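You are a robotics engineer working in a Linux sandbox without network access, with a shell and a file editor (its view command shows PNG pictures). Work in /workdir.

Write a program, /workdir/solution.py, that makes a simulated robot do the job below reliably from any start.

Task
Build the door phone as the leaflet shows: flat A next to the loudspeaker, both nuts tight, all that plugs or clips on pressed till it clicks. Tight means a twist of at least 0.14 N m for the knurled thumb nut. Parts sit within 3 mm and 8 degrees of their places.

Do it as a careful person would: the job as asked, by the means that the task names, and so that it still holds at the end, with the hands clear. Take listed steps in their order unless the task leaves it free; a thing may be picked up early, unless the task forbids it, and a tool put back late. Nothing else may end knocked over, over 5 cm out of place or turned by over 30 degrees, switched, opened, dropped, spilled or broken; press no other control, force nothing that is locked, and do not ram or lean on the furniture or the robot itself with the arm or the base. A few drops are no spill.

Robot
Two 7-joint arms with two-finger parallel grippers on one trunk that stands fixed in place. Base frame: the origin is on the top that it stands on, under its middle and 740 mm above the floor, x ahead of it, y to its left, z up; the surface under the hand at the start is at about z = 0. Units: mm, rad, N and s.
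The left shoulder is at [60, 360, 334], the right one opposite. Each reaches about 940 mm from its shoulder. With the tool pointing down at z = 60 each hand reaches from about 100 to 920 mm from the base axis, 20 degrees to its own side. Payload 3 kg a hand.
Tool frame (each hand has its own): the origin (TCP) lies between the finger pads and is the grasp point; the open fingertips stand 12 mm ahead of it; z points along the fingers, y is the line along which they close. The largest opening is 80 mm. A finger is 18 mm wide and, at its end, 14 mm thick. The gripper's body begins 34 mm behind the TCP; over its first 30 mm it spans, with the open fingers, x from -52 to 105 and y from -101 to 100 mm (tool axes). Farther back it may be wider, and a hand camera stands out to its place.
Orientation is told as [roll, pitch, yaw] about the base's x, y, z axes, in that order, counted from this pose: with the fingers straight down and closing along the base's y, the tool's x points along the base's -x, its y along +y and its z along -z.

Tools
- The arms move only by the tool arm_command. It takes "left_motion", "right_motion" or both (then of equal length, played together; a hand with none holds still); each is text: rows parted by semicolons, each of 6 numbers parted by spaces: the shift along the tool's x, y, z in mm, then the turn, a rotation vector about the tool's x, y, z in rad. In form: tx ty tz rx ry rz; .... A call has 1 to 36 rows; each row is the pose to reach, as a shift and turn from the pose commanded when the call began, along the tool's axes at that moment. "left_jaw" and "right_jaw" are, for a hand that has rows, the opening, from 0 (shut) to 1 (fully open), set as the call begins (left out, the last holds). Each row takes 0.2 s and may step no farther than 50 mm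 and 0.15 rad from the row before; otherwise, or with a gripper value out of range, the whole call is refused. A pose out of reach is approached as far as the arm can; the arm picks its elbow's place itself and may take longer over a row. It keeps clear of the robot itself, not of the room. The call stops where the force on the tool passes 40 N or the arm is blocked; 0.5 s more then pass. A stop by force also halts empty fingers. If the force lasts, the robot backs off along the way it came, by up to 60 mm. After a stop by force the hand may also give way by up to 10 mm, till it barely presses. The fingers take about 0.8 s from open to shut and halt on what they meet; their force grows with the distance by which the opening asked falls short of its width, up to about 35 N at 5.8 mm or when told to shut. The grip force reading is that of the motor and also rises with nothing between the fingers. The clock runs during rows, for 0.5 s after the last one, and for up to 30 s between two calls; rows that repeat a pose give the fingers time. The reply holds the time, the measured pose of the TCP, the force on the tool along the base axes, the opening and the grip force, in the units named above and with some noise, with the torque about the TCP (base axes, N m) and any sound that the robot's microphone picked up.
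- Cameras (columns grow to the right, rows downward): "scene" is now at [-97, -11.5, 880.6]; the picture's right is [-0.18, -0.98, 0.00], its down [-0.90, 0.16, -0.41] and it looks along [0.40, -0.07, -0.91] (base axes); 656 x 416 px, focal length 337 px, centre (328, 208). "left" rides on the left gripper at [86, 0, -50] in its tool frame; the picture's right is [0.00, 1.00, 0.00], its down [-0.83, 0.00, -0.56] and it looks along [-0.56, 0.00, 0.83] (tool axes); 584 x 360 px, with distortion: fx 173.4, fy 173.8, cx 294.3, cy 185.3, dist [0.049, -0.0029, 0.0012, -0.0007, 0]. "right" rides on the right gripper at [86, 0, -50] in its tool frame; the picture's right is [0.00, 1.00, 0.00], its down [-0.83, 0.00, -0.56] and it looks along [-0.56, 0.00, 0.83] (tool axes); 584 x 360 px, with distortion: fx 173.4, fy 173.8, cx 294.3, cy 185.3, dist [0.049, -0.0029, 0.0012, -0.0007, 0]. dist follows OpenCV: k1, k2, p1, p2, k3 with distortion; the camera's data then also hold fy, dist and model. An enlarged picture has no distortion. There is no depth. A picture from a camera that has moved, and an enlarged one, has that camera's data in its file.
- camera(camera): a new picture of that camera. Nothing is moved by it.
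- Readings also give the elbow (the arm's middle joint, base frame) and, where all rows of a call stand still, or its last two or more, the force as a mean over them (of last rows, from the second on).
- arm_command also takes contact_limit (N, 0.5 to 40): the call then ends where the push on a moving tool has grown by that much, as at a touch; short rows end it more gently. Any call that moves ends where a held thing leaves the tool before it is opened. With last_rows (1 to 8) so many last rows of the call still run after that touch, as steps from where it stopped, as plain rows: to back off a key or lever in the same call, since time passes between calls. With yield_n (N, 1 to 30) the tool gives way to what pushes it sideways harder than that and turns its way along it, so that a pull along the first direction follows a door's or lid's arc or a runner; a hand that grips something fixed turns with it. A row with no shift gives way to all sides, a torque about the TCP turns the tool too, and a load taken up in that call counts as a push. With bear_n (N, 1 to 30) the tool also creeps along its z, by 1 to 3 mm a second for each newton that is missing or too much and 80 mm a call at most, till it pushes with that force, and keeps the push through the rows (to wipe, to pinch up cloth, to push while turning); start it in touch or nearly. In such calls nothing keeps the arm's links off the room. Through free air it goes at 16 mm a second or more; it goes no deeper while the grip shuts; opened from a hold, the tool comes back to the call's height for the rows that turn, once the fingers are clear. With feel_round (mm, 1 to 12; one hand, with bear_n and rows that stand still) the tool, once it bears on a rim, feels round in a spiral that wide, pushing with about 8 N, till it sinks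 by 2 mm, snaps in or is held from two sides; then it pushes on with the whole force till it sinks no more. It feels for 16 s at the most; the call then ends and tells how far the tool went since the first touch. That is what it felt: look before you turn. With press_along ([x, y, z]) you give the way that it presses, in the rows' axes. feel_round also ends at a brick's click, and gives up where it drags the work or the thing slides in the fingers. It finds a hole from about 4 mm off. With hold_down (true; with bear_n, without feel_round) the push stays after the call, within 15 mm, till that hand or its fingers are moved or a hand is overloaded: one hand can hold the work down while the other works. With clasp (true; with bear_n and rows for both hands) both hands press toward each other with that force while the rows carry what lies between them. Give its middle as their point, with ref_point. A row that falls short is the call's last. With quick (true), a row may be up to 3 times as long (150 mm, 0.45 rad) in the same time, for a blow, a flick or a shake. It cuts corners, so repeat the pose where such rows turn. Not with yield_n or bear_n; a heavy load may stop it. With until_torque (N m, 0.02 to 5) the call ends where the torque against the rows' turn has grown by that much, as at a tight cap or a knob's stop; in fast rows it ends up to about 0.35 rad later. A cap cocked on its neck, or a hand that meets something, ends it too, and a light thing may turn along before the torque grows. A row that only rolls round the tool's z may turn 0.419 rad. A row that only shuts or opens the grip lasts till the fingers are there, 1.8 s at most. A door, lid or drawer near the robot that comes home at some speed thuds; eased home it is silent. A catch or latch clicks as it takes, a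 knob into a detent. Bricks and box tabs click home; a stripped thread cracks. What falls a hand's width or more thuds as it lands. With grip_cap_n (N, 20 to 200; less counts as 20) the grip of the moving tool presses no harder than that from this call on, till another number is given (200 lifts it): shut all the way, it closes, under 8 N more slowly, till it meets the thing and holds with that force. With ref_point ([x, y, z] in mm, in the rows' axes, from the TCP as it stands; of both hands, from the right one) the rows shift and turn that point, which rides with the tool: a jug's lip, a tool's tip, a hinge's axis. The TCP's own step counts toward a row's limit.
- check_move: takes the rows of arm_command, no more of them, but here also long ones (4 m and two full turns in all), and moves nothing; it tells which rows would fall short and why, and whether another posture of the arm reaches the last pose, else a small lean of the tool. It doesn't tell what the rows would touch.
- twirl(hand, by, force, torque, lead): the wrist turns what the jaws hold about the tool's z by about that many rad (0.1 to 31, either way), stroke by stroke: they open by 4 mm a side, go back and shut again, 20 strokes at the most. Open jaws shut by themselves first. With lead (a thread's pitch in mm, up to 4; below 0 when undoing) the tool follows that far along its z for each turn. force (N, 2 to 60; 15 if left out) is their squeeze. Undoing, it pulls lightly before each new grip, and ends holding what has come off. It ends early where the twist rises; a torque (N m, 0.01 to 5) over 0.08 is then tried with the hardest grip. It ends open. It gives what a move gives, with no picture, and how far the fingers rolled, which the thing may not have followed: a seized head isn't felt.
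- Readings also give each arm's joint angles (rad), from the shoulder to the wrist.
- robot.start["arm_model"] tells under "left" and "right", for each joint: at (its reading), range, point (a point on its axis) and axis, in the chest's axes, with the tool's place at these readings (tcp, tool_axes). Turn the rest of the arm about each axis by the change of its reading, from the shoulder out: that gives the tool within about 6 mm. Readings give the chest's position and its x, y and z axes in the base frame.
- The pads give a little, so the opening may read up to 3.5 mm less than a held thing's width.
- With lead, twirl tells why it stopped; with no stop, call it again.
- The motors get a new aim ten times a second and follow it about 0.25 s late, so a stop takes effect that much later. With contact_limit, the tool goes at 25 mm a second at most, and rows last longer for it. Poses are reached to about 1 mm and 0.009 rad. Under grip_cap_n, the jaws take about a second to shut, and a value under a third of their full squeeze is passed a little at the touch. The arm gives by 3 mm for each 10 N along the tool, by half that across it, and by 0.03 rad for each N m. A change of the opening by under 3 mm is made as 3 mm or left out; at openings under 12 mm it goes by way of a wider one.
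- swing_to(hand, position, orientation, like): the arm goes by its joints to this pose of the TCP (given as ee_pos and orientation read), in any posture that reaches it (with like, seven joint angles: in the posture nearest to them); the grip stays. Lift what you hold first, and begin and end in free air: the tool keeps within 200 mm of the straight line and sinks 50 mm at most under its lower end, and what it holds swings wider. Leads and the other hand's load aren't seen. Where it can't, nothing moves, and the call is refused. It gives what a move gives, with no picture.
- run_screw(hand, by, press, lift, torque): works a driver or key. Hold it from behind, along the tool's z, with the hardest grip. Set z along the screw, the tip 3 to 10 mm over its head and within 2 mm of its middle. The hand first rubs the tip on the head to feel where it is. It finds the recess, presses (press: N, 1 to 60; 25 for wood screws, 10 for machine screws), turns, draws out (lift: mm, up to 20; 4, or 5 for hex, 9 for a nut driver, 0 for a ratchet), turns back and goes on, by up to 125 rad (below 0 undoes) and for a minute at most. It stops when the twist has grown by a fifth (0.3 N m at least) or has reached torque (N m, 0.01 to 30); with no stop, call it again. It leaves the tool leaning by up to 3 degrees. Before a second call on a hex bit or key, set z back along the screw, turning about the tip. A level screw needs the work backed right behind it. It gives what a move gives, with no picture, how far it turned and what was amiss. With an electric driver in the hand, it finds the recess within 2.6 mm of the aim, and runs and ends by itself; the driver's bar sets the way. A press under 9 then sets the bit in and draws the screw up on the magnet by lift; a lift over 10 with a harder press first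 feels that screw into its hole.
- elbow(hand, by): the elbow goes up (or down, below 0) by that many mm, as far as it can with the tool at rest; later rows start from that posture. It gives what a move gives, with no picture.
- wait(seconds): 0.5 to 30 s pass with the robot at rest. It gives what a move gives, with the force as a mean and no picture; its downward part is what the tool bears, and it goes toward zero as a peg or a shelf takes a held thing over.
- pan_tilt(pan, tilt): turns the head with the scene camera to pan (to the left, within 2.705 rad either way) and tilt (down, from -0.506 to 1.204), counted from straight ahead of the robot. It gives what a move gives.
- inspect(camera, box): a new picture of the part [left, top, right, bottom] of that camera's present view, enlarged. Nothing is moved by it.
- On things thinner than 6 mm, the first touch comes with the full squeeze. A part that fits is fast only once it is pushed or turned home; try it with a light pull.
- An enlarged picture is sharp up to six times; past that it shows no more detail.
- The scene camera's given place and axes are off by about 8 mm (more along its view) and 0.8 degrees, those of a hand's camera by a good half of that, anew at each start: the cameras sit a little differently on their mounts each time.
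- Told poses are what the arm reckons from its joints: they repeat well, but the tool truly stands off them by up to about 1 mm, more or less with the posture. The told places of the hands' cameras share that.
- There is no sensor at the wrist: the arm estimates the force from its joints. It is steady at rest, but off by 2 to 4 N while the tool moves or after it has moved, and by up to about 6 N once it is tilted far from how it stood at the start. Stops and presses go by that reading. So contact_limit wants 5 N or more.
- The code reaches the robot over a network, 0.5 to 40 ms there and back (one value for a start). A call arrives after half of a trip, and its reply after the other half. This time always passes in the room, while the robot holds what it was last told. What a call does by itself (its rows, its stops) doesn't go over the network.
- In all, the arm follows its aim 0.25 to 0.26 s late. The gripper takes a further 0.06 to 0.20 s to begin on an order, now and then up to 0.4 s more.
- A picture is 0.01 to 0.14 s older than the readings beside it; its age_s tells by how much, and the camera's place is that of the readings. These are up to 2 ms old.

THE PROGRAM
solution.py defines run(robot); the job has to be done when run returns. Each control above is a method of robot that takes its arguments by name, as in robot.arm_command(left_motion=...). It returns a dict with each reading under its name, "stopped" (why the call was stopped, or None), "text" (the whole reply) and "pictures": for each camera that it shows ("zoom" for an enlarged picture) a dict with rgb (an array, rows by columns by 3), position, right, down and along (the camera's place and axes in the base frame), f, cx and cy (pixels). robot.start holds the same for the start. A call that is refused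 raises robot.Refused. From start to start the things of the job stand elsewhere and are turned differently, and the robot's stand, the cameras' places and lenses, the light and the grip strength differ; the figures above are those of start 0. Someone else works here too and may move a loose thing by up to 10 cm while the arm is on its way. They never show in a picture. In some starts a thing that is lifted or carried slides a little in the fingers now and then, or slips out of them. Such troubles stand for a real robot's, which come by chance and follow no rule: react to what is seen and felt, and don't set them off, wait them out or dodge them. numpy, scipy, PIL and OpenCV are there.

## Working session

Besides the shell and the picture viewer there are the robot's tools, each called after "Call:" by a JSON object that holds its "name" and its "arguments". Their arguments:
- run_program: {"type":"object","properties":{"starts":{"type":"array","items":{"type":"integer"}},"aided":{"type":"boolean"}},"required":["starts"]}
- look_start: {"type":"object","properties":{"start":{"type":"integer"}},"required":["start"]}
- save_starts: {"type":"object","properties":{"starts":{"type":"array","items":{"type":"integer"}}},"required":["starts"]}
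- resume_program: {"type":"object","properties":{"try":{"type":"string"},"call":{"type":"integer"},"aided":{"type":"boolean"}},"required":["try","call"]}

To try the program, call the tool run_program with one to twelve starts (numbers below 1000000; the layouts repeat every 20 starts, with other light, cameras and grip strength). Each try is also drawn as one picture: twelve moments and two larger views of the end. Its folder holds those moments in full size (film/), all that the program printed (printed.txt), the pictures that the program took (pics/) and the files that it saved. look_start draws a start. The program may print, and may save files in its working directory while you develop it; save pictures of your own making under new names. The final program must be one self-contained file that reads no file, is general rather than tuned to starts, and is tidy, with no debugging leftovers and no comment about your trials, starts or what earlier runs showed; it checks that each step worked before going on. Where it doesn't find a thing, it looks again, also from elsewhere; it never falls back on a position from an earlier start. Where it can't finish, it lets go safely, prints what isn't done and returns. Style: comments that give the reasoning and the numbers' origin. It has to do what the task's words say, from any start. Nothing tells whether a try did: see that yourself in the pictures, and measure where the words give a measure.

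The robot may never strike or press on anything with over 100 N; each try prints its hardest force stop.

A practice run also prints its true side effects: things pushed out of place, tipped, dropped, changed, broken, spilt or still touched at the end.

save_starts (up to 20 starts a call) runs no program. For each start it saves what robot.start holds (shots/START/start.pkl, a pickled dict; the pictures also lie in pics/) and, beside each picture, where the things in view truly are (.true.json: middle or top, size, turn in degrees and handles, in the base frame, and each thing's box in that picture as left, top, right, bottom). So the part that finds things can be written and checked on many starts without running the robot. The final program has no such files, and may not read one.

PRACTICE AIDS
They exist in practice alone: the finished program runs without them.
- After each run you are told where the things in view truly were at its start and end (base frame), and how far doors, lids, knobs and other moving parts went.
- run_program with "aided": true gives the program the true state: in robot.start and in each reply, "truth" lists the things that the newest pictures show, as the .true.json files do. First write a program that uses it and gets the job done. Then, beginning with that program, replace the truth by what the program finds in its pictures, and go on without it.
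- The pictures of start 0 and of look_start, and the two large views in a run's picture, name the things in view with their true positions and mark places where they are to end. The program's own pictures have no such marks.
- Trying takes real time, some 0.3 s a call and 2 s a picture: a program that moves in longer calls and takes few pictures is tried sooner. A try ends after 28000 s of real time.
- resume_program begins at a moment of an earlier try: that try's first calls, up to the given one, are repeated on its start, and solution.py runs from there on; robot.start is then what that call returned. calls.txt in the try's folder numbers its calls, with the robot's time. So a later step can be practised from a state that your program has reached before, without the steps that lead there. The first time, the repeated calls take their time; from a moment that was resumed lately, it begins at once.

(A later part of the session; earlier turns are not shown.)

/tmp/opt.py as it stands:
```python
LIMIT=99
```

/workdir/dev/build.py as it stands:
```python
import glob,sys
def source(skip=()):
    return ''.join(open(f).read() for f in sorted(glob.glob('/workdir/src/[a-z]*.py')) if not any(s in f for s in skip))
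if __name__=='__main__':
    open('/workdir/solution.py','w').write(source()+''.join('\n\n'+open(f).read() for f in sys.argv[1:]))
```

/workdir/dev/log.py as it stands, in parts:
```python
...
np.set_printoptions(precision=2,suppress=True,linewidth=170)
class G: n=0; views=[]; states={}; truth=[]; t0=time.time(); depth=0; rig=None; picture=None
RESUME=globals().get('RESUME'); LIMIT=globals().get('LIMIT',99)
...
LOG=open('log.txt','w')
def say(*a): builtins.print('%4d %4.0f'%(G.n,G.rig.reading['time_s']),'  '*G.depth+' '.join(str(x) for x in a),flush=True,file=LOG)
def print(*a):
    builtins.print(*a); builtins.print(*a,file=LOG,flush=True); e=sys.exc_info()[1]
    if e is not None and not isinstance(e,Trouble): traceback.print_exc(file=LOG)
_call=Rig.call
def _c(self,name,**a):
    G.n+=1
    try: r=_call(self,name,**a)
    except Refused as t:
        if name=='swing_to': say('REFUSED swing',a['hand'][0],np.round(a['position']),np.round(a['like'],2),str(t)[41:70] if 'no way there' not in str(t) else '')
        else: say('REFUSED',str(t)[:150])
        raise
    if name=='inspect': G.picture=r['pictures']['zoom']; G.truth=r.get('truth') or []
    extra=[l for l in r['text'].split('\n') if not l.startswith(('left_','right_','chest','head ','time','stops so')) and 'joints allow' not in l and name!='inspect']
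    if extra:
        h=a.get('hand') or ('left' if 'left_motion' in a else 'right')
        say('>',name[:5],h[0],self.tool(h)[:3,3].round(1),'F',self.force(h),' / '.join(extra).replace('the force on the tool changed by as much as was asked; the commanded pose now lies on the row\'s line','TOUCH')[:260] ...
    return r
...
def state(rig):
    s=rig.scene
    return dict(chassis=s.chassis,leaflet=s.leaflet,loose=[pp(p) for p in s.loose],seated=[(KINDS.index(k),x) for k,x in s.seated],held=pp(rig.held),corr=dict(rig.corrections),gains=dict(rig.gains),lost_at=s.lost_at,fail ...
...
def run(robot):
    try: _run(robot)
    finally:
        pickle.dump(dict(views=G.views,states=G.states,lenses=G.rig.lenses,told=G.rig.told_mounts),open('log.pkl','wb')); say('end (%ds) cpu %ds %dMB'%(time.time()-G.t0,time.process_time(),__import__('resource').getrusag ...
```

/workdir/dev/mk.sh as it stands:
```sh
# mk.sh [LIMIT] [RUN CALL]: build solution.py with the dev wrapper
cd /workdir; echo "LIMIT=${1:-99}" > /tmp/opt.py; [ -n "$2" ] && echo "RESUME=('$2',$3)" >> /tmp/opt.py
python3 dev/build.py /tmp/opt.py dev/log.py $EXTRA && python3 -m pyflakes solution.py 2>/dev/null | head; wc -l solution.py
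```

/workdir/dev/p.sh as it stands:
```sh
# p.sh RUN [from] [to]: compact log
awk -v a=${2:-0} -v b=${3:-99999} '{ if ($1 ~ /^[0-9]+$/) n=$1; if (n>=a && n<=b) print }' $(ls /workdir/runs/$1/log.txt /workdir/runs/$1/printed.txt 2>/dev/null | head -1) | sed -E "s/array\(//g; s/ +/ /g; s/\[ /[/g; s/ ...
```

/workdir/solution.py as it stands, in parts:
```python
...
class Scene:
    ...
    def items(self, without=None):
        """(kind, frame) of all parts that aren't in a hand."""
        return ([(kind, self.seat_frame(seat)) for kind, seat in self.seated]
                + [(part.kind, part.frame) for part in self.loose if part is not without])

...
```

View /workdir/runs/039_start100/film.png

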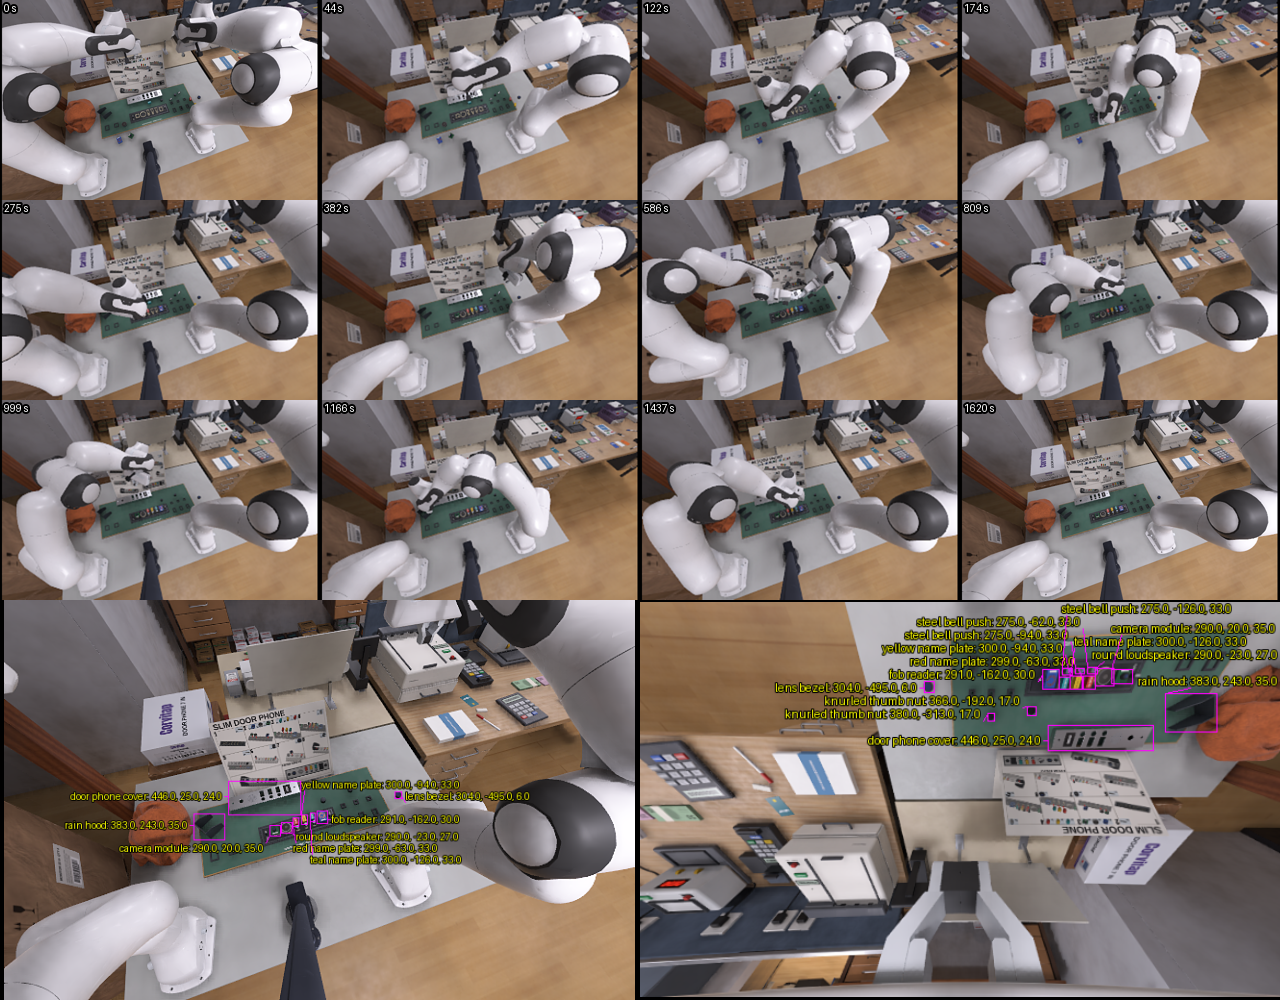

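View /workdir/runs/039_start106/film.png

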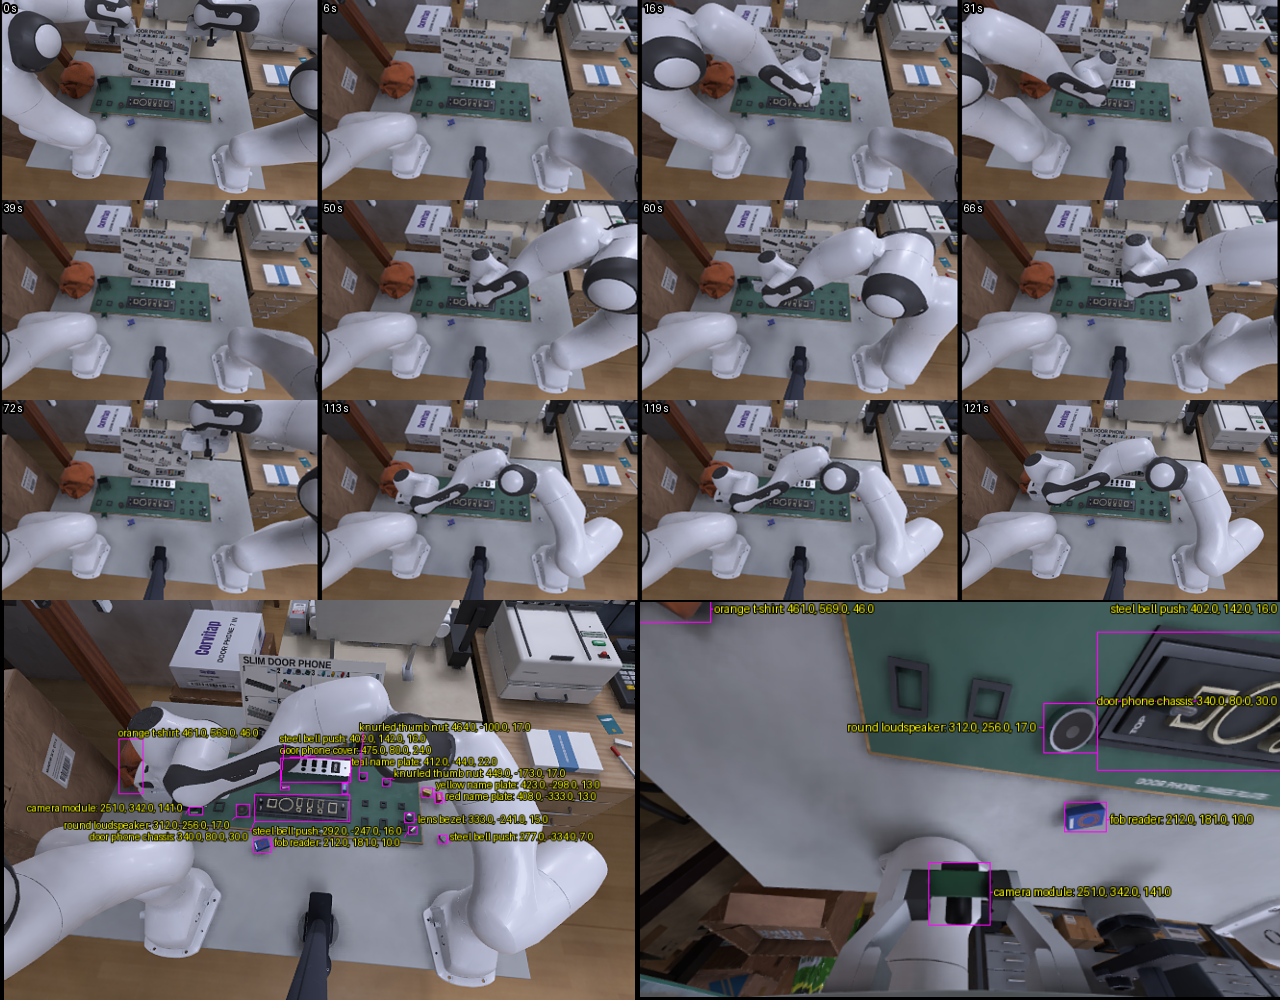

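View /workdir/runs/039_start103/film.png

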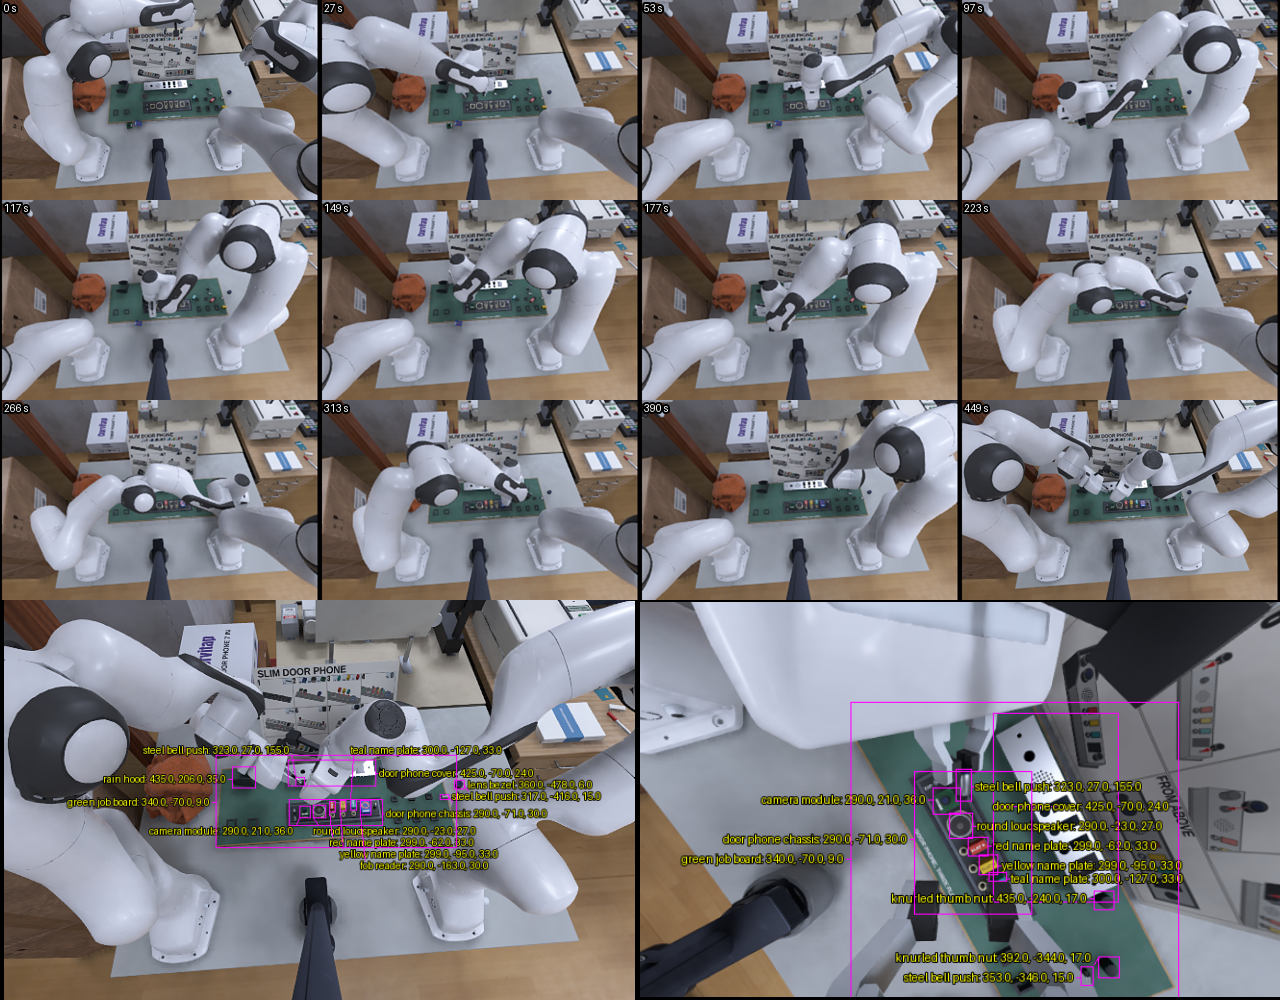

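```bash
cd /workdir && cp solution.py snaps/solution_039_clean.py && python3 - <<'EOF'
p='/workdir/dev/log.py'; s=open(p).read()
s=s.replace("""    if e is not None and not isinstance(e,Trouble): traceback.print_exc(file=LOG)
""","""    if e is not None and not isinstance(e,Trouble): traceback.print_exc(file=LOG)
    if e is not None: G.troubles.append(dict(n=G.n,text=str(e),state=state(G.rig),reading={k:x for k,x in G.rig.reading.items() if k not in('pictures','text','truth')}))
""")
s=s.replace("class G: n=0;","class G: troubles=[]; moves=[]; n=0;")
s=s.replace("dict(views=G.views,","dict(troubles=G.troubles,moves=G.moves,views=G.views,")
s=s.replace("""    if name=='inspect': G.picture=""","""    if name!='inspect': G.moves.append((G.n,name,a,{k:x for k,x in self.reading.items() if k not in('pictures','text','truth')}))
    if name=='inspect': G.picture=""")
s=s.replace("""        else: say('REFUSED',str(t)[:150])
""","""        else: say('REFUSED',str(t)[:150])
        G.moves.append((G.n,name,a,str(t)))
""")
open(p,'w').write(s)
EOF
bash dev/mk.sh 99
```

```text
2761 solution.py
```

Call:
{"name": "run_program", "arguments": {"starts": [100,102,103,106,107,108,109,110], "aided": true}}

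```text
start 100: the program ran to its end; ended at 356 s after 378 calls; force stops 0; side effects: none; picture: runs/040_start100/film.png
truly, at the start (base frame, mm): round loudspeaker middle [256.0, 124.0, 17.0], turned 19.0 degrees; red name plate middle [303.0, -411.0, 22.0], turned -109.0 degrees; teal name plate middle [369.0, -93.0, 22.0], turned -175.0 degrees; door phone cover middle [425.0, -70.0, 24.0], turned -90.0 degrees; camera module middle [164.0, 95.0, 15.0], turned 136.0 degrees; fob reader middle [159.0, 175.0, 10.0], turned 102.0 degrees; steel bell push middle [352.0, -262.0, 16.0], turned 127.0 degrees; steel bell push middle [391.0, -353.0, 16.0], turned -91.0 degrees; knurled thumb nut middle [366.0, -192.0, 17.0], turned 179.0 degrees; knurled thumb nut middle [380.0, -313.0, 17.0], turned -34.0 degrees; lens bezel middle [304.0, -495.0, 6.0], turned 120.0 degrees; rain hood middle [383.0, 243.0, 35.0], turned -55.0 degrees; door phone leaflet middle [583.0, -70.0, 133.0], turned -90.0 degrees; green job board middle [340.0, -70.0, 9.0], turned -90.0 degrees; door phone chassis middle [290.0, -70.0, 30.0], turned -90.0 degrees
truly, at the end (base frame, mm): round loudspeaker middle [256.0, 124.0, 17.0], turned 19.0 degrees; red name plate middle [303.0, -411.0, 22.0], turned -109.0 degrees; yellow name plate middle [243.0, -424.0, 22.0], turned -115.0 degrees; teal name plate middle [369.0, -93.0, 22.0], turned -175.0 degrees; door phone cover middle [425.0, -70.0, 24.0], turned -90.0 degrees; camera module middle [4.0, 240.0, 15.0], turned -54.0 degrees; fob reader middle [159.0, 175.0, 10.0], turned 102.0 degrees; steel bell push middle [352.0, -262.0, 16.0], turned 127.0 degrees; steel bell push middle [171.0, -490.0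, 7.0], turned 1.0 degrees; steel bell push middle [391.0, -353.0, 16.0], turned -91.0 degrees; knurled thumb nut middle [366.0, -192.0, 17.0], turned 179.0 degrees; knurled thumb nut middle [380.0, -313.0, 17.0], turned -34.0 degrees; lens bezel middle [304.0, -495.0, 6.0], turned 120.0 degrees; rain hood middle [383.0, 243.0, 35.0], turned -55.0 degrees
camera module: the camera module slipped out of the fingers
camera module: the camera module can't be found
camera module: the camera module can't be found
camera module: the camera module can't be found
camera module: the camera module can't be found
camera module: the camera module can't be found
camera module: the camera module can't be found
camera module: the camera module can't be found
camera module: the camera module can't be found
camera module: the camera module can't be found
camera module: the camera module can't be found
camera module: the camera module can't be found
camera module: the camera module can't be found
camera module: the camera module can't be found
camera module: the camera module can't be found
camera module: the camera module can't be found
camera module: the camera module can't be found
camera module: the camera module can't be found
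camera module: the camera module can't be found
camera module: the camera module can't be found
Stopped: gave up on the camera module.
Not built in: camera module, loudspeaker, fob reader, name plate A, name plate B, name plate C, bell push, bell push, bell push, cover, thumb nut, thumb nut, lens bezel, rain hood.

start 102: the program ran to its end; ended at 1121 s after 590 calls; force stops 0; side effects: none; picture: runs/040_start102/film.png
truly, at the start (base frame, mm): round loudspeaker middle [298.0, 78.0, 17.0], turned 97.0 degrees; red name plate middle [358.0, -526.0, 13.0], turned 70.0 degrees; yellow name plate middle [312.0, -467.0, 22.0], turned 40.0 degrees; teal name plate middle [255.0, -310.0, 23.0], turned -90.0 degrees; door phone cover middle [408.0, -88.0, 24.0], turned -97.0 degrees; camera module middle [213.0, 101.0, 24.0], turned 31.0 degrees; fob reader middle [212.0, -46.0, 19.0], turned -44.0 degrees; steel bell push middle [268.0, -339.0, 16.0], turned 94.0 degrees; steel bell push middle [372.0, -405.0, 16.0], turned -68.0 degrees; knurled thumb nut middle [419.0, -282.0, 17.0], turned -178.0 degrees; knurled thumb nut middle [353.0, -360.0, 17.0], turned -92.0 degrees; lens bezel middle [255.0, -536.0, 6.0], turned 62.0 degrees; rain hood middle [357.0, 200.0, 35.0], turned 22.0 degrees; door phone leaflet middle [583.0, -120.0, 133.0], turned -90.0 degrees; green job board middle [340.0, -120.0, 9.0], turned -90.0 degrees; door phone chassis middle [290.0, -120.0, 30.0], turned -90.0 degrees
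truly, at the end (base frame, mm): red name plate middle [299.0, -112.0, 33.0], turned -90.0 degrees; yellow name plate middle [299.0, -144.0, 33.0], turned -90.0 degrees; teal name plate middle [299.0, -176.0, 33.0], turned -90.0 degrees; door phone cover middle [290.0, -121.0, 28.0], turned -90.0 degrees; steel bell push middle [275.0, -144.0, 33.0], turned -106.0 degrees; steel bell push middle [275.0, -176.0, 33.0], turned 75.0 degrees; steel bell push middle [275.0, -112.0, 33.0], turned -16.0 degrees; knurled thumb nut middle [290.0, -242.0, 50.0], turned -175.0 degrees; knurled thumb nut middle [291.0, 2.0, 50.0], turned -166.0 degrees; lens bezel middle [290.0, -31.0, 49.0], turned -177.0 degrees; rain hood middle [291.0, -11.0, 39.0], turned -90.0 degrees
The door phone is built.

start 103: the program ran to its end; ended at 429 s after 317 calls; force stops 0; side effects: slim push is still touched; picture: runs/040_start103/film.png
truly, at the start (base frame, mm): round loudspeaker middle [362.0, 66.0, 17.0], turned -93.0 degrees; red name plate middle [301.0, -347.0, 22.0], turned -143.0 degrees; yellow name plate middle [251.0, -409.0, 22.0], turned -11.0 degrees; teal name plate middle [329.0, -240.0, 22.0], turned -129.0 degrees; door phone cover middle [425.0, -70.0, 24.0], turned -90.0 degrees; camera module middle [179.0, 161.0, 15.0], turned 9.0 degrees; fob reader middle [192.0, 107.0, 13.0], turned 169.0 degrees; steel bell push middle [367.0, -128.0, 15.0], turned 161.0 degrees; steel bell push middle [353.0, -346.0, 15.0], turned 165.0 degrees; steel bell push middle [316.0, -416.0, 15.0], turned 160.0 degrees; knurled thumb nut middle [435.0, -240.0, 17.0], turned 155.0 degrees; knurled thumb nut middle [392.0, -344.0, 17.0], turned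 -173.0 degrees; lens bezel middle [360.0, -478.0, 6.0], turned -89.0 degrees; rain hood middle [435.0, 206.0, 35.0], turned 79.0 degrees; door phone leaflet middle [583.0, -70.0, 133.0], turned -90.0 degrees; green job board middle [340.0, -70.0, 9.0], turned -90.0 degrees
truly, at the end (base frame, mm): round loudspeaker middle [290.0, -21.0, 27.0], turned -123.0 degrees; red name plate middle [300.0, -62.0, 33.0], turned -90.0 degrees; yellow name plate middle [299.0, -94.0, 33.0], turned -89.0 degrees; teal name plate middle [300.0, -126.0, 33.0], turned -90.0 degrees; door phone cover middle [425.0, -70.0, 24.0], turned -90.0 degrees; camera module middle [290.0, 21.0, 35.0], turned -90.0 degrees; fob reader middle [290.0, -162.0, 30.0], turned -90.0 degrees; steel bell push middle [324.0, 28.0, 155.0], turned -86.0 degrees; steel bell push middle [353.0, -346.0, 15.0], turned 165.0 degrees; steel bell push middle [317.0, -416.0, 15.0], turned 160.0 degrees; knurled thumb nut middle [435.0, -240.0, 17.0], turned 155.0 degrees; knurled thumb nut middle [392.0, -344.0, 17.0], turned -173.0 degrees; lens bezel middle [360.0, -478.0, 6.0], turned -89.0 degrees; rain hood middle [435.0, 206.0, 35.0], turned 79.0 degrees; door phone chassis middle [290.0, -70.0, 30.0], turned -90.0 degrees; green job board middle [340.0, -70.0, 9.0], turned -90.0 degrees
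name plate B: the left hand didn't get to [ 252. -409.  130.]
name plate B: the left hand didn't get to [ 232. -409.  139.]
bell push: the right arm finds no way to [ 360. -400.  600.]
bell push: the right arm finds no way to [ 360. -400.  600.]
bell push: the right arm finds no way to [ 360. -400.  600.]
bell push: there is no place to put the bell push
bell push: there is no place to put the bell push
bell push: there is no place to put the bell push
bell push: there is no place to put the bell push
bell push: there is no place to put the bell push
bell push: there is no place to put the bell push
bell push: there is no place to put the bell push
bell push: there is no place to put the bell push
bell push: there is no place to put the bell push
bell push: there is no place to put the bell push
bell push: there is no place to put the bell push
bell push: there is no place to put the bell push
bell push: there is no place to put the bell push
bell push: there is no place to put the bell push
bell push: there is no place to put the bell push
bell push: there is no place to put the bell push
bell push: there is no place to put the bell push
Stopped: gave up on the bell push.
The hands aren't clear: there is no place to put the bell push.
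Not built in: bell push, bell push, bell push, cover, thumb nut, thumb nut, lens bezel, rain hood.

start 106: the program ran to its end; ended at 1220 s after 654 calls; force stops 0; side effects: none; picture: runs/040_start106/film.png
truly, at the start (base frame, mm): round loudspeaker middle [312.0, 256.0, 17.0], turned -173.0 degrees; red name plate middle [408.0, -333.0, 13.0], turned 90.0 degrees; yellow name plate middle [423.0, -298.0, 13.0], turned 160.0 degrees; teal name plate middle [412.0, -44.0, 22.0], turned -94.0 degrees; door phone cover middle [475.0, 80.0, 24.0], turned -90.0 degrees; camera module middle [239.0, 341.0, 17.0], turned -82.0 degrees; fob reader middle [212.0, 181.0, 10.0], turned -153.0 degrees; steel bell push middle [402.0, 142.0, 16.0], turned 133.0 degrees; steel bell push middle [277.0, -334.0, 7.0], turned 43.0 degrees; steel bell push middle [292.0, -247.0, 16.0], turned 136.0 degrees; knurled thumb nut middle [464.0, -100.0, 17.0], turned 145.0 degrees; knurled thumb nut middle [449.0, -173.0, 17.0], turned -147.0 degrees; lens bezel middle [333.0, -241.0, 15.0], turned -13.0 degrees; rain hood middle [438.0, 386.0, 35.0], turned -157.0 degrees; door phone leaflet middle [633.0, 80.0, 133.0], turned -90.0 degrees; orange t-shirt middle [461.0, 569.0, 46.0], its own corners (two of the hem, then the upper outer ends) [[505.0, 668.0, 2.0], [485.0, 635.0, 1.0], [421.0, 665.0, 30.0], [436.0, 666.0, 4.0]], the middle of its top edge [439.0, 510.0, 78.0], 12% lying open
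truly, at the end (base frame, mm): red name plate middle [349.0, 88.0, 33.0], turned -90.0 degrees; yellow name plate middle [349.0, 56.0, 33.0], turned -91.0 degrees; teal name plate middle [349.0, 25.0, 33.0], turned -90.0 degrees; door phone cover middle [340.0, 81.0, 28.0], turned -90.0 degrees; steel bell push middle [325.0, 56.0, 33.0], turned 12.0 degrees; steel bell push middle [325.0, 24.0, 33.0], turned 149.0 degrees; steel bell push middle [325.0, 88.0, 33.0], turned 31.0 degrees; knurled thumb nut middle [340.0, -42.0, 50.0], turned 78.0 degrees; knurled thumb nut middle [341.0, 202.0, 50.0], turned -33.0 degrees; lens bezel middle [341.0, 171.0, 49.0], turned -43.0 degrees; rain hood middle [341.0, 189.0, 39.0], turned -90.0 degrees
loudspeaker: the loudspeaker isn't where it seemed to be
The door phone is built.

start 107: the program ran to its end; ended at 479 s after 302 calls; force stops 0; side effects: none; picture: runs/040_start107/film.png
truly, at the start (base frame, mm): round loudspeaker middle [320.0, 270.0, 17.0], turned -90.0 degrees; red name plate middle [374.0, -309.0, 7.0], turned 55.0 degrees; yellow name plate middle [331.0, -301.0, 13.0], turned -82.0 degrees; teal name plate middle [305.0, -110.0, 23.0], turned -90.0 degrees; door phone cover middle [475.0, 80.0, 24.0], turned -90.0 degrees; camera module middle [212.0, 284.0, 15.0], turned -128.0 degrees; fob reader middle [216.0, 111.0, 10.0], turned 49.0 degrees; steel bell push middle [478.0, -85.0, 15.0], turned 103.0 degrees; steel bell push middle [439.0, -180.0, 15.0], turned -145.0 degrees; knurled thumb nut middle [440.0, -93.0, 17.0], turned 28.0 degrees; knurled thumb nut middle [405.0, -160.0, 17.0], turned -166.0 degrees; lens bezel middle [438.0, -323.0, 6.0],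 turned 121.0 degrees; rain hood middle [468.0, 312.0, 35.0], turned -23.0 degrees; door phone leaflet middle [633.0, 80.0, 133.0], turned -90.0 degrees; green job board middle [390.0, 80.0, 9.0], turned -90.0 degrees; door phone chassis middle [340.0, 80.0, 30.0], turned -90.0 degrees
truly, at the end (base frame, mm): round loudspeaker middle [320.0, 270.0, 17.0], turned -90.0 degrees; red name plate middle [374.0, -309.0, 7.0], turned 55.0 degrees; yellow name plate middle [331.0, -301.0, 13.0], turned -82.0 degrees; teal name plate middle [305.0, -110.0, 23.0], turned -90.0 degrees; door phone cover middle [475.0, 80.0, 24.0], turned -90.0 degrees; camera module middle [154.0, 378.0, 15.0], turned -174.0 degrees; fob reader middle [216.0, 111.0, 10.0], turned 49.0 degrees; steel bell push middle [478.0, -85.0, 15.0], turned 103.0 degrees; steel bell push middle [319.0, -194.0, 15.0], turned -35.0 degrees; steel bell push middle [439.0, -180.0, 15.0], turned -145.0 degrees; knurled thumb nut middle [440.0, -93.0, 17.0], turned 28.0 degrees; knurled thumb nut middle [405.0, -160.0, 17.0], turned -166.0 degrees; lens bezel middle [438.0, -323.0, 6.0], turned 121.0 degrees; rain hood middle [468.0, 312.0, 35.0], turned -23.0 degrees
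camera module: the camera module isn't where it seemed to be
camera module: the camera module can't be shoved either
camera module: the camera module can't be shoved either
camera module: the camera module can't be shoved either
camera module: the camera module can't be shoved either
camera module: the camera module can't be shoved either
camera module: the camera module can't be shoved either
camera module: the camera module can't be shoved either
camera module: the camera module can't be shoved either
camera module: the camera module can't be shoved either
camera module: the camera module can't be found
camera module: the camera module can't be found
camera module: the camera module can't be shoved either
camera module: the camera module can't be shoved either
camera module: the camera module can't be shoved either
camera module: the camera module can't be shoved either
camera module: the camera module can't be shoved either
camera module: the camera module can't be found
camera module: the camera module can't be found
camera module: the camera module can't be shoved either
Stopped: gave up on the camera module.
Not built in: camera module, loudspeaker, fob reader, name plate A, name plate B, name plate C, bell push, bell push, bell push, cover, thumb nut, thumb nut, lens bezel, rain hood.

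start 108: the program ran to its end; ended at 1228 s after 635 calls; force stops 0; side effects: none; picture: runs/040_start108/film.png
truly, at the start (base frame, mm): round loudspeaker middle [320.0, 120.0, 17.0], turned -90.0 degrees; red name plate middle [354.0, -328.0, 22.0], turned 12.0 degrees; yellow name plate middle [310.0, -460.0, 7.0], turned 97.0 degrees; teal name plate middle [411.0, -189.0, 22.0], turned 47.0 degrees; door phone cover middle [475.0, -70.0, 24.0], turned -90.0 degrees; camera module middle [215.0, 194.0, 15.0], turned -145.0 degrees; fob reader middle [258.0, 121.0, 19.0], turned 20.0 degrees; steel bell push middle [423.0, -51.0, 16.0], turned -113.0 degrees; steel bell push middle [318.0, -486.0, 6.0], turned -99.0 degrees; steel bell push middle [416.0, -383.0, 16.0], turned 101.0 degrees; knurled thumb nut middle [390.0, -255.0, 17.0], turned -4.0 degrees; knurled thumb nut middle [413.0, -327.0, 17.0], turned 125.0 degrees; lens bezel middle [383.0, -490.0, 6.0], turned -19.0 degrees; rain hood middle [415.0, 166.0, 35.0], turned 77.0 degrees; door phone leaflet middle [637.0, 41.0, 133.0], turned -91.0 degrees; green job board middle [390.0, -70.0, 9.0], turned -90.0 degrees
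truly, at the end (base frame, mm): red name plate middle [349.0, -61.0, 33.0], turned -90.0 degrees; yellow name plate middle [349.0, -93.0, 33.0], turned -90.0 degrees; teal name plate middle [349.0, -125.0, 33.0], turned -91.0 degrees; door phone cover middle [340.0, -69.0, 28.0], turned -90.0 degrees; steel bell push middle [324.0, -125.0, 33.0], turned 178.0 degrees; steel bell push middle [324.0, -61.0, 33.0], turned 45.0 degrees; steel bell push middle [324.0, -93.0, 33.0], turned -166.0 degrees; knurled thumb nut middle [340.0, 53.0, 50.0], turned 134.0 degrees; knurled thumb nut middle [340.0, -191.0, 50.0], turned -97.0 degrees; lens bezel middle [341.0, 21.0, 49.0], turned 26.0 degrees; rain hood middle [340.0, 40.0, 39.0], turned -91.0 degrees
The door phone is built.

start 109: the program ran to its end; ended at 1155 s after 606 calls; force stops 0; side effects: none; picture: runs/040_start109/film.png
truly, at the start (base frame, mm): round loudspeaker middle [301.0, 261.0, 17.0], turned -128.0 degrees; red name plate middle [278.0, -255.0, 22.0], turned 69.0 degrees; yellow name plate middle [423.0, -231.0, 22.0], turned -30.0 degrees; teal name plate middle [305.0, -110.0, 23.0], turned -90.0 degrees; door phone cover middle [475.0, 80.0, 24.0], turned -90.0 degrees; camera module middle [320.0, 330.0, 25.0], turned -90.0 degrees; fob reader middle [223.0, 274.0, 10.0], turned 127.0 degrees; steel bell push middle [408.0, 31.0, 16.0], turned -86.0 degrees; steel bell push middle [395.0, -147.0, 16.0], turned 177.0 degrees; steel bell push middle [393.0, -195.0, 16.0], turned 175.0 degrees; knurled thumb nut middle [402.0, -96.0, 17.0], turned 87.0 degrees; knurled thumb nut middle [348.0, -178.0, 17.0], turned 41.0 degrees; lens bezel middle [260.0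, -331.0, 6.0], turned 85.0 degrees; rain hood middle [407.0, 367.0, 35.0], turned 45.0 degrees; door phone leaflet middle [633.0, 80.0, 133.0], turned -90.0 degrees; green job board middle [390.0, 80.0, 9.0], turned -90.0 degrees
truly, at the end (base frame, mm): red name plate middle [349.0, 87.0, 33.0], turned -90.0 degrees; yellow name plate middle [349.0, 55.0, 33.0], turned -89.0 degrees; teal name plate middle [349.0, 24.0, 33.0], turned -90.0 degrees; door phone cover middle [341.0, 79.0, 28.0], turned -90.0 degrees; steel bell push middle [325.0, 88.0, 33.0], turned 163.0 degrees; steel bell push middle [325.0, 24.0, 33.0], turned -46.0 degrees; steel bell push middle [325.0, 56.0, 33.0], turned 163.0 degrees; knurled thumb nut middle [340.0, -42.0, 50.0], turned 28.0 degrees; knurled thumb nut middle [340.0, 202.0, 50.0], turned -31.0 degrees; lens bezel middle [341.0, 169.0, 49.0], turned -6.0 degrees; rain hood middle [340.0, 189.0, 39.0], turned -90.0 degrees
The door phone is built.

start 110: the program ran to its end; ended at 1192 s after 668 calls; force stops 0; side effects: none; picture: runs/040_start110/film.png
truly, at the start (base frame, mm): round loudspeaker middle [383.0, 211.0, 17.0], turned -48.0 degrees; red name plate middle [355.0, -286.0, 22.0], turned 78.0 degrees; yellow name plate middle [278.0, -318.0, 22.0], turned -123.0 degrees; teal name plate middle [311.0, -136.0, 22.0], turned -175.0 degrees; door phone cover middle [475.0, 30.0, 24.0], turned -90.0 degrees; camera module middle [241.0, 101.0, 17.0], turned 10.0 degrees; fob reader middle [212.0, 203.0, 10.0], turned 0.0 degrees; steel bell push middle [396.0, 14.0, 15.0], turned -117.0 degrees; steel bell push middle [257.0, -368.0, 7.0], turned 31.0 degrees; steel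 bell push middle [405.0, -380.0, 7.0], turned -72.0 degrees; knurled thumb nut middle [457.0, -147.0, 17.0], turned -10.0 degrees; knurled thumb nut middle [435.0, -230.0, 17.0], turned -90.0 degrees; lens bezel middle [422.0, -293.0, 15.0], turned 11.0 degrees; rain hood middle [487.0, 348.0, 35.0], turned 42.0 degrees; door phone leaflet middle [633.0, 30.0, 133.0], turned -90.0 degrees; green job board middle [390.0, 30.0, 9.0], turned -90.0 degrees
truly, at the end (base frame, mm): round loudspeaker middle [341.0, 80.0, 27.0], turned 103.0 degrees; red name plate middle [350.0, 40.0, 33.0], turned -90.0 degrees; yellow name plate middle [349.0, 8.0, 33.0], turned -90.0 degrees; teal name plate middle [349.0, -25.0, 33.0], turned -90.0 degrees; door phone cover middle [340.0, 32.0, 28.0], turned -90.0 degrees; steel bell push middle [325.0, 7.0, 33.0], turned -150.0 degrees; steel bell push middle [325.0, 39.0, 33.0], turned -30.0 degrees; steel bell push middle [325.0, -25.0, 33.0], turned -31.0 degrees; knurled thumb nut middle [340.0, -91.0, 50.0], turned -65.0 degrees; knurled thumb nut middle [341.0, 153.0, 50.0], turned 107.0 degrees; lens bezel middle [341.0, 122.0, 49.0], turned 115.0 degrees; rain hood middle [341.0, 140.0, 39.0], turned -90.0 degrees
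rain hood: the rain hood didn't click
The door phone is built.
```

```bash
cd /workdir
bash dev/p.sh 040_start100 50 110 | cut -c1-200; echo; bash dev/p.sh 040_start107 50 110 | cut -c1-200
```

```text
 55 69 survey: missing [] low []
 55 69 == take camera module (173s)
 59 98 look r True True 0.75 [163.6 95.2 14.7] moved 1.4 err[-0.4 0.2 -0.3] tilt 0/0 yaw 136/136
 61 100 look r False True 0.73 [163.9 95. 14.6] moved 0.4 err[-0.1 0 -0.4] tilt 0/0 yaw 136/136
 64 106 gripped r w29.2/30 open +12.0 lean 0/0 [0 0 20.75]
 67 108 hold 0.83 change [-0.14 -0.46 -0.21 0 0 0] err[0 -0.3 0.3] tilt 0/0 yaw 136/136
 67 108 == seat_part camera module (216s)
 69 111 > swing r [163.3 83.5 133.] F [1.3 2. -1.] heard: thud / stopped (right hand): the held thing left the tool; the commanded pose is now the measured one
camera module: the camera module slipped out of the fingers
 69 111 == hunt (219s)
 89 128 survey: missing ['camera module'] low []
 89 128 survey: missing ['camera module'] low []
camera module: the camera module can't be found
 89 128 == hunt (244s)
 105 139 survey: missing ['camera module'] low []
 105 139 survey: missing ['camera module'] low []
camera module: the camera module can't be found
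 105 139 == hunt (261s)

 54 69 survey: missing [] low [('bell push', 0.49)]
 54 69 == take camera module (162s)
 57 101 look r True True 0.75 [211.8 284.9 14.3] moved 1.5 err[-0.2 0.9 -0.7] tilt 0/0 yaw -127/-128
 60 104 look r False False 0.75 [211.8 284.9 14.3] moved 0.0 err[27.8 -80.1 -0.7] tilt 0/0 yaw -127/-153
camera module: the camera module isn't where it seemed to be
 60 104 == hunt (219s)
 63 109 == take camera module (224s)
 66 115 look r True True 0.74 [182.9 365.5 14.6] moved 0.5 err[-1.1 0.5 -0.4] tilt 0/0 yaw -153/-153
 66 115 == make_room camera module (234s)
 74 135 == hunt (252s)
 77 140 == take camera module (257s)
 81 146 look r True True 0.72 [170.3 368.6 14.5] moved 0.4 err[-0.7 0.6 -0.5] tilt 0/0 yaw -164/-164
 81 146 == make_room camera module (266s)
 89 165 == hunt (282s)
 93 171 == take camera module (288s)
 97 178 look r True True 0.64 [152.8 378.6 14.6] moved 0.6 err[-1.2 0.6 -0.4] tilt 0/0 yaw -174/-174
 97 178 == make_room camera module (299s)
camera module: the camera module can't be shoved either
 97 178 == hunt (301s)
 100 184 == take camera module (306s)
 103 188 look r True True 0.65 [152.9 378.6 14.6] moved 0.4 err[-1.1 0.6 -0.4] tilt 0/0 yaw -174/-174
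 103 188 == make_room camera module (314s)
camera module: the camera module can't be shoved either
 103 188 == hunt (316s)
 106 193 == take camera module (321s)
 110 199 look r True True 0.63 [153.1 378.8 14.6] moved 0.2 err[-0.9 0.8 -0.4] tilt 0/0 yaw -174/-174
 110 199 == make_room camera module (332s)
camera module: the camera module can't be shoved either
 110 199 == hunt (334s)
```

```bash
cd /workdir && cat dev/lib.py; ls dev; bash dev/p.sh 040_start103 195 235 | cut -c1-260;  bash dev/p.sh 040_start103 285 320 | cut -c1-200 | head -30
```

```text
import sys,pickle,glob,time; sys.path.insert(0,'/workdir/dev')
import build
exec(build.source(),globals())
def told(p):
    U,_,V=np.linalg.svd(np.c_[p['right'],p['down'],p['along']]); return pose(p['position'],U@V)
def tool_of(r,h): return pose(r[h+'_ee_pos'],Rotation.from_euler('xyz',r[h+'_orientation']).as_matrix()@DOWN)
def draw(view,items,s=2,g=1.4):
    im=cv2.resize(np.clip(255*(view.rgb[...,::-1]/255)**(1/g),0,255).astype(np.uint8),None,fx=s,fy=s,interpolation=cv2.INTER_CUBIC)
    for shape,frame in items:
        i=shape.visible_edges(place(inverse(frame),view.eye)); P=place(frame,shape.points[i]); P=P[view.clear(P)]
        for u,v in (view.project(P)+.5)*s-.5: cv2.circle(im,(int(u*16),int(v*16)),8,(255,0,255),-1,cv2.LINE_AA,4)
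    return im
def sheet(ims,cols,w=584,out='/workdir/v/a.png',rot=True):
    ims=[cv2.resize(i[::-1,::-1] if rot else i,(w,int(w*i.shape[0]/i.shape[1]) if i.shape[0]==i.shape[1] else int(w*360/584)),interpolation=cv2.INTER_AREA) for i in ims]
    while len(ims)%cols: ims.append(ims[0]*0)
    cv2.imwrite(out,np.vstack([np.hstack(ims[k:k+cols]) for k in range(0,len(ims),cols)]))
YAW=lambda d: turn(EZ*np.radians(d))
SURVEYS={int(f.split('start')[1].split('/')[0]):f for f in glob.glob('/workdir/runs/00[78]_start*/survey.pkl')}
np.set_printoptions(precision=2,suppress=True,linewidth=170)
def load(run):
    D=pickle.load(open('/workdir/runs/%s/log.pkl'%run,'rb')); D['by']={v['n']:v for v in D['views']}; return D
def view_of(v):
    P=dict(v['picture']); P['rgb']=cv2.imdecode(P['rgb'],1); w=View(P,v['frame']); r=v['reading']
    if v['camera'] in HANDS:
        w.rgb*=v['state'].get('gains',{}).get(v['camera'],v.get('gain',1))
        t=tool_of(r,v['camera']); w.screens=[(finger_shape(r[h+'_gripper_width']),tool_of(r,h)) for h in HANDS if np.linalg.norm(tool_of(r,h)[:3,3]-t[:3,3])<150]
    return w
def part_of(p): return None if p is None else Part(**dict(p,kind=KINDS[p['kind']]))
def scene_of(d):
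    s=Scene(); s.chassis,s.leaflet,s.loose,s.seated=d['chassis'],d['leaflet'],[part_of(p) for p in d['loose']],tuple((KINDS[k],x) for k,x in d['seated']); s.failed=[f for f in d['failed'] if len(f)==2]; return s
class FakeRig(Rig):
    def __init__(self,d,reading):
        self.scene=scene_of(d); self.reading=reading; self.held=part_of(d['held']); self.corrections=d['corr']
__pycache__
base0.py
bench
bn.py
both.sh
build.py
cols.pkl
crops.py
d_cal.py
d_ch2.py
d_ch3.py
d_chassis.py
d_cover.py
d_fob.py
d_leaf.py
d_nests.py
d_parts.py
d_pl.py
d_sw.py
dims.py
e.sh
ed.py
found0.pkl
found1.pkl
found10.pkl
found12.pkl
found13.pkl
found16.pkl
found17.pkl
found2.pkl
found21.pkl
found23.pkl
found28.pkl
found3.pkl
found32.pkl
found37.pkl
found5.pkl
found8.pkl
kin.py
layouts.py
lib.py
log.py
mk.sh
mkbench.py
mkpush.py
mont.py
mounts.pkl
ov.py
p.sh
plans.sh
prep.py
prep_old.py
probe.py
rec.py
rect.py
rows0.pkl
rows21.pkl
set0.pkl
set1.pkl
set10.pkl
set12.pkl
set13.pkl
set16.pkl
set17.pkl
set2.pkl
set21.pkl
set23.pkl
set28.pkl
set3.pkl
set32.pkl
set37.pkl
set5.pkl
set8.pkl
show_set.py
snap.sh
st_rows.py
sv.py
t1.py
t10.py
t11.py
t12.py
t13.py
t14.py
t15.py
t16.py
t17.py
t18.py
t19.py
t2.py
t20.py
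t21.py
t22.py
t3.py
t4.py
t5.py
t6.py
t7.py
t8.py
t9.py
t_b.py
t_cal.py
t_cal2.py
t_col.py
t_find.py
t_gap.py
t_hand.py
t_hold.py
t_hood.py
t_look.py
t_nut.py
t_plan.py
t_probe.py
t_prof.py
t_push.py
t_r.py
t_route.py
t_scene.py
t_search.py
t_shove.py
t_why.py
tr.py
unused.py
x1.py
x2.py
x3.py
x4.py
x_data.py
x_fall.py
x_hood.py
x_survey.py
x_sv.py
x_under.py
xb.py
 195 256 REFUSED swing l [252. -409. 150] [1. 1.18 0.72 0.84 -0.68 1.3 -1.79] 
 196 256 REFUSED swing l [232. -409. 139.] [0.93 1.32 1.05 0.82 -1.02 1.41 -1.74] 
 197 260 > arm_c l [252.8 -408.8 150] F [1.2 -0.2 1.9] left hand out of reach, approached as far as the arm can: row 1 (row 1: the arm would meet the other arm; short by 
 198 260 > arm_c l [252.8 -408.8 150] F [1.3 -0.3 1.9] left hand out of reach, approached as far as the arm can: row 1 (row 1: the arm would meet the other arm; short by 
name plate B: the left hand didn't get to [232. -409. 139.]
 198 260 == take name plate B (469s)
 203 273 look r True True 0.77 [251.3 -409.5 21.6] moved 0.8 err[0.3 -0.5 -0.4] tilt 0/0 yaw -11/-11
 208 283 look l True True 0.78 [250.7 -408.8 21.5] moved 1.0 err[-0.3 0.2 -0.5] tilt 0/0 yaw -11/-11
 210 285 look l False True 0.71 [250.5 -408.8 21.4] moved 0.2 err[-0.5 0.2 -0.6] tilt 0/0 yaw -11/-11
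 213 291 gripped l w25.5/26 open +9.0 lean 16/14 [0.39 0 29.04]
 216 293 hold 0.68 change [1.08 1.48 -1.21 0.03 0.01 -0.05] err[0.8 0.1 -1.3] tilt 3/0 yaw -12/-11
 216 293 == seat_part name plate B (509s)
 221 300 hold 0.75 change [-0.32 -0.46 0.92 0 -0.01 0.01] err[-0.1 0.3 -0.8] tilt 1/1 yaw -89/-88
 222 300 chassis [289.9 -69.58 8.75] change [0.15 0.04 -0.85] 0.90/466
 225 303 hold 0.78 change [-0.51 0.05 0.82 0 0 0] err[-0.1 0.9 0.1] tilt 0/1 yaw -90/-89
 225 303 chassis [290.07 -69.67 8.68] change [0.09 0.18 -0.07] 0.91/331
 228 307 > arm_c l [298.7 -93.6 48.7] F [2.1 0.7 2.] TOUCH
 230 310 pressed 12.0 F [-2.3 4.4 12.1] left 0.6
 231 311 inserted True [-0.35 0.18 0.73] miss [0 0] [-0.2 -0.2] [0.9 0.6] [-0.4 0.2]
 234 314 chassis [289.93 -69.86 8.89] change [0.2 -0.15 0.21] 0.90/615
 234 314 SITS True 0.83 [0.13 -0.39 0.61] err[-0.5 0.2 0] tilt 0/0 yaw -88/-89
 234 314 == take name plate C (549s)
 285 380 > arm_c l [390.3 -279.7 25.8] F [0.4 -0.4 1.4] TOUCH
 287 383 == take bell push (647s)
 292 398 look r True True 0.54 [391.9 -281. 15.5] moved 1.5 err[1.9 -1. 0.5] tilt 90/90
 294 401 look r False True 0.56 [391.7 -280.8 15.3] moved 0.3 err[1.7 -0.8 0.3] tilt 89/90
 297 406 gripped r w11.7/13 open +12.0 lean 0/90 [8.25 0 6.5]
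 300 408 hold 0.78 change [0.11 -0.38 0.22 0.01 0 0] err[1.6 -1.1 0.4] tilt 89/90
 300 408 == hand_over bell push (682s)
 302 410 REFUSED swing r [321. 20 159.] [0.7 0.13 0.01 2.54 -1.67 -0.17 -1.79] 
 304 412 REFUSED swing r [321. 20 159.] [0.7 0.13 0.01 2.54 -1.67 -0.17 -1.79] 
 307 415 hold 0.82 change [0.27 0.27 0.18 0 0 0] err[1.5 0.3 0.9] tilt 62/63
 309 418 hold 0.83 change [-0.05 -0.11 0 0 0 0] err[1.8 0.2 1.2] tilt 61/63
 314 424 gripped l w11.7/13 open +10.0 lean 61/0 [-4.24 -4.24 31.75]
 317 429 hold 0.85 change [0.16 -0.25 -1.15 0 0 0] err[-0.6 -0.3 0.1] tilt 61/63
 317 429 == seat_part bell push (712s)
bell push: the right arm finds no way to [360 -400 600]
 317 429 == seat_part bell push (712s)
bell push: the right arm finds no way to [360 -400 600]
 317 429 == seat_part bell push (712s)
bell push: the right arm finds no way to [360 -400 600]
bell push: there is no place to put the bell push
bell push: there is no place to put the bell push
bell push: there is no place to put the bell push
bell push: there is no place to put the bell push
bell push: there is no place to put the bell push
bell push: there is no place to put the bell push
bell push: there is no place to put the bell push
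bell push: there is no place to put the bell push
bell push: there is no place to put the bell push
bell push: there is no place to put the bell push
bell push: there is no place to put the bell push
```

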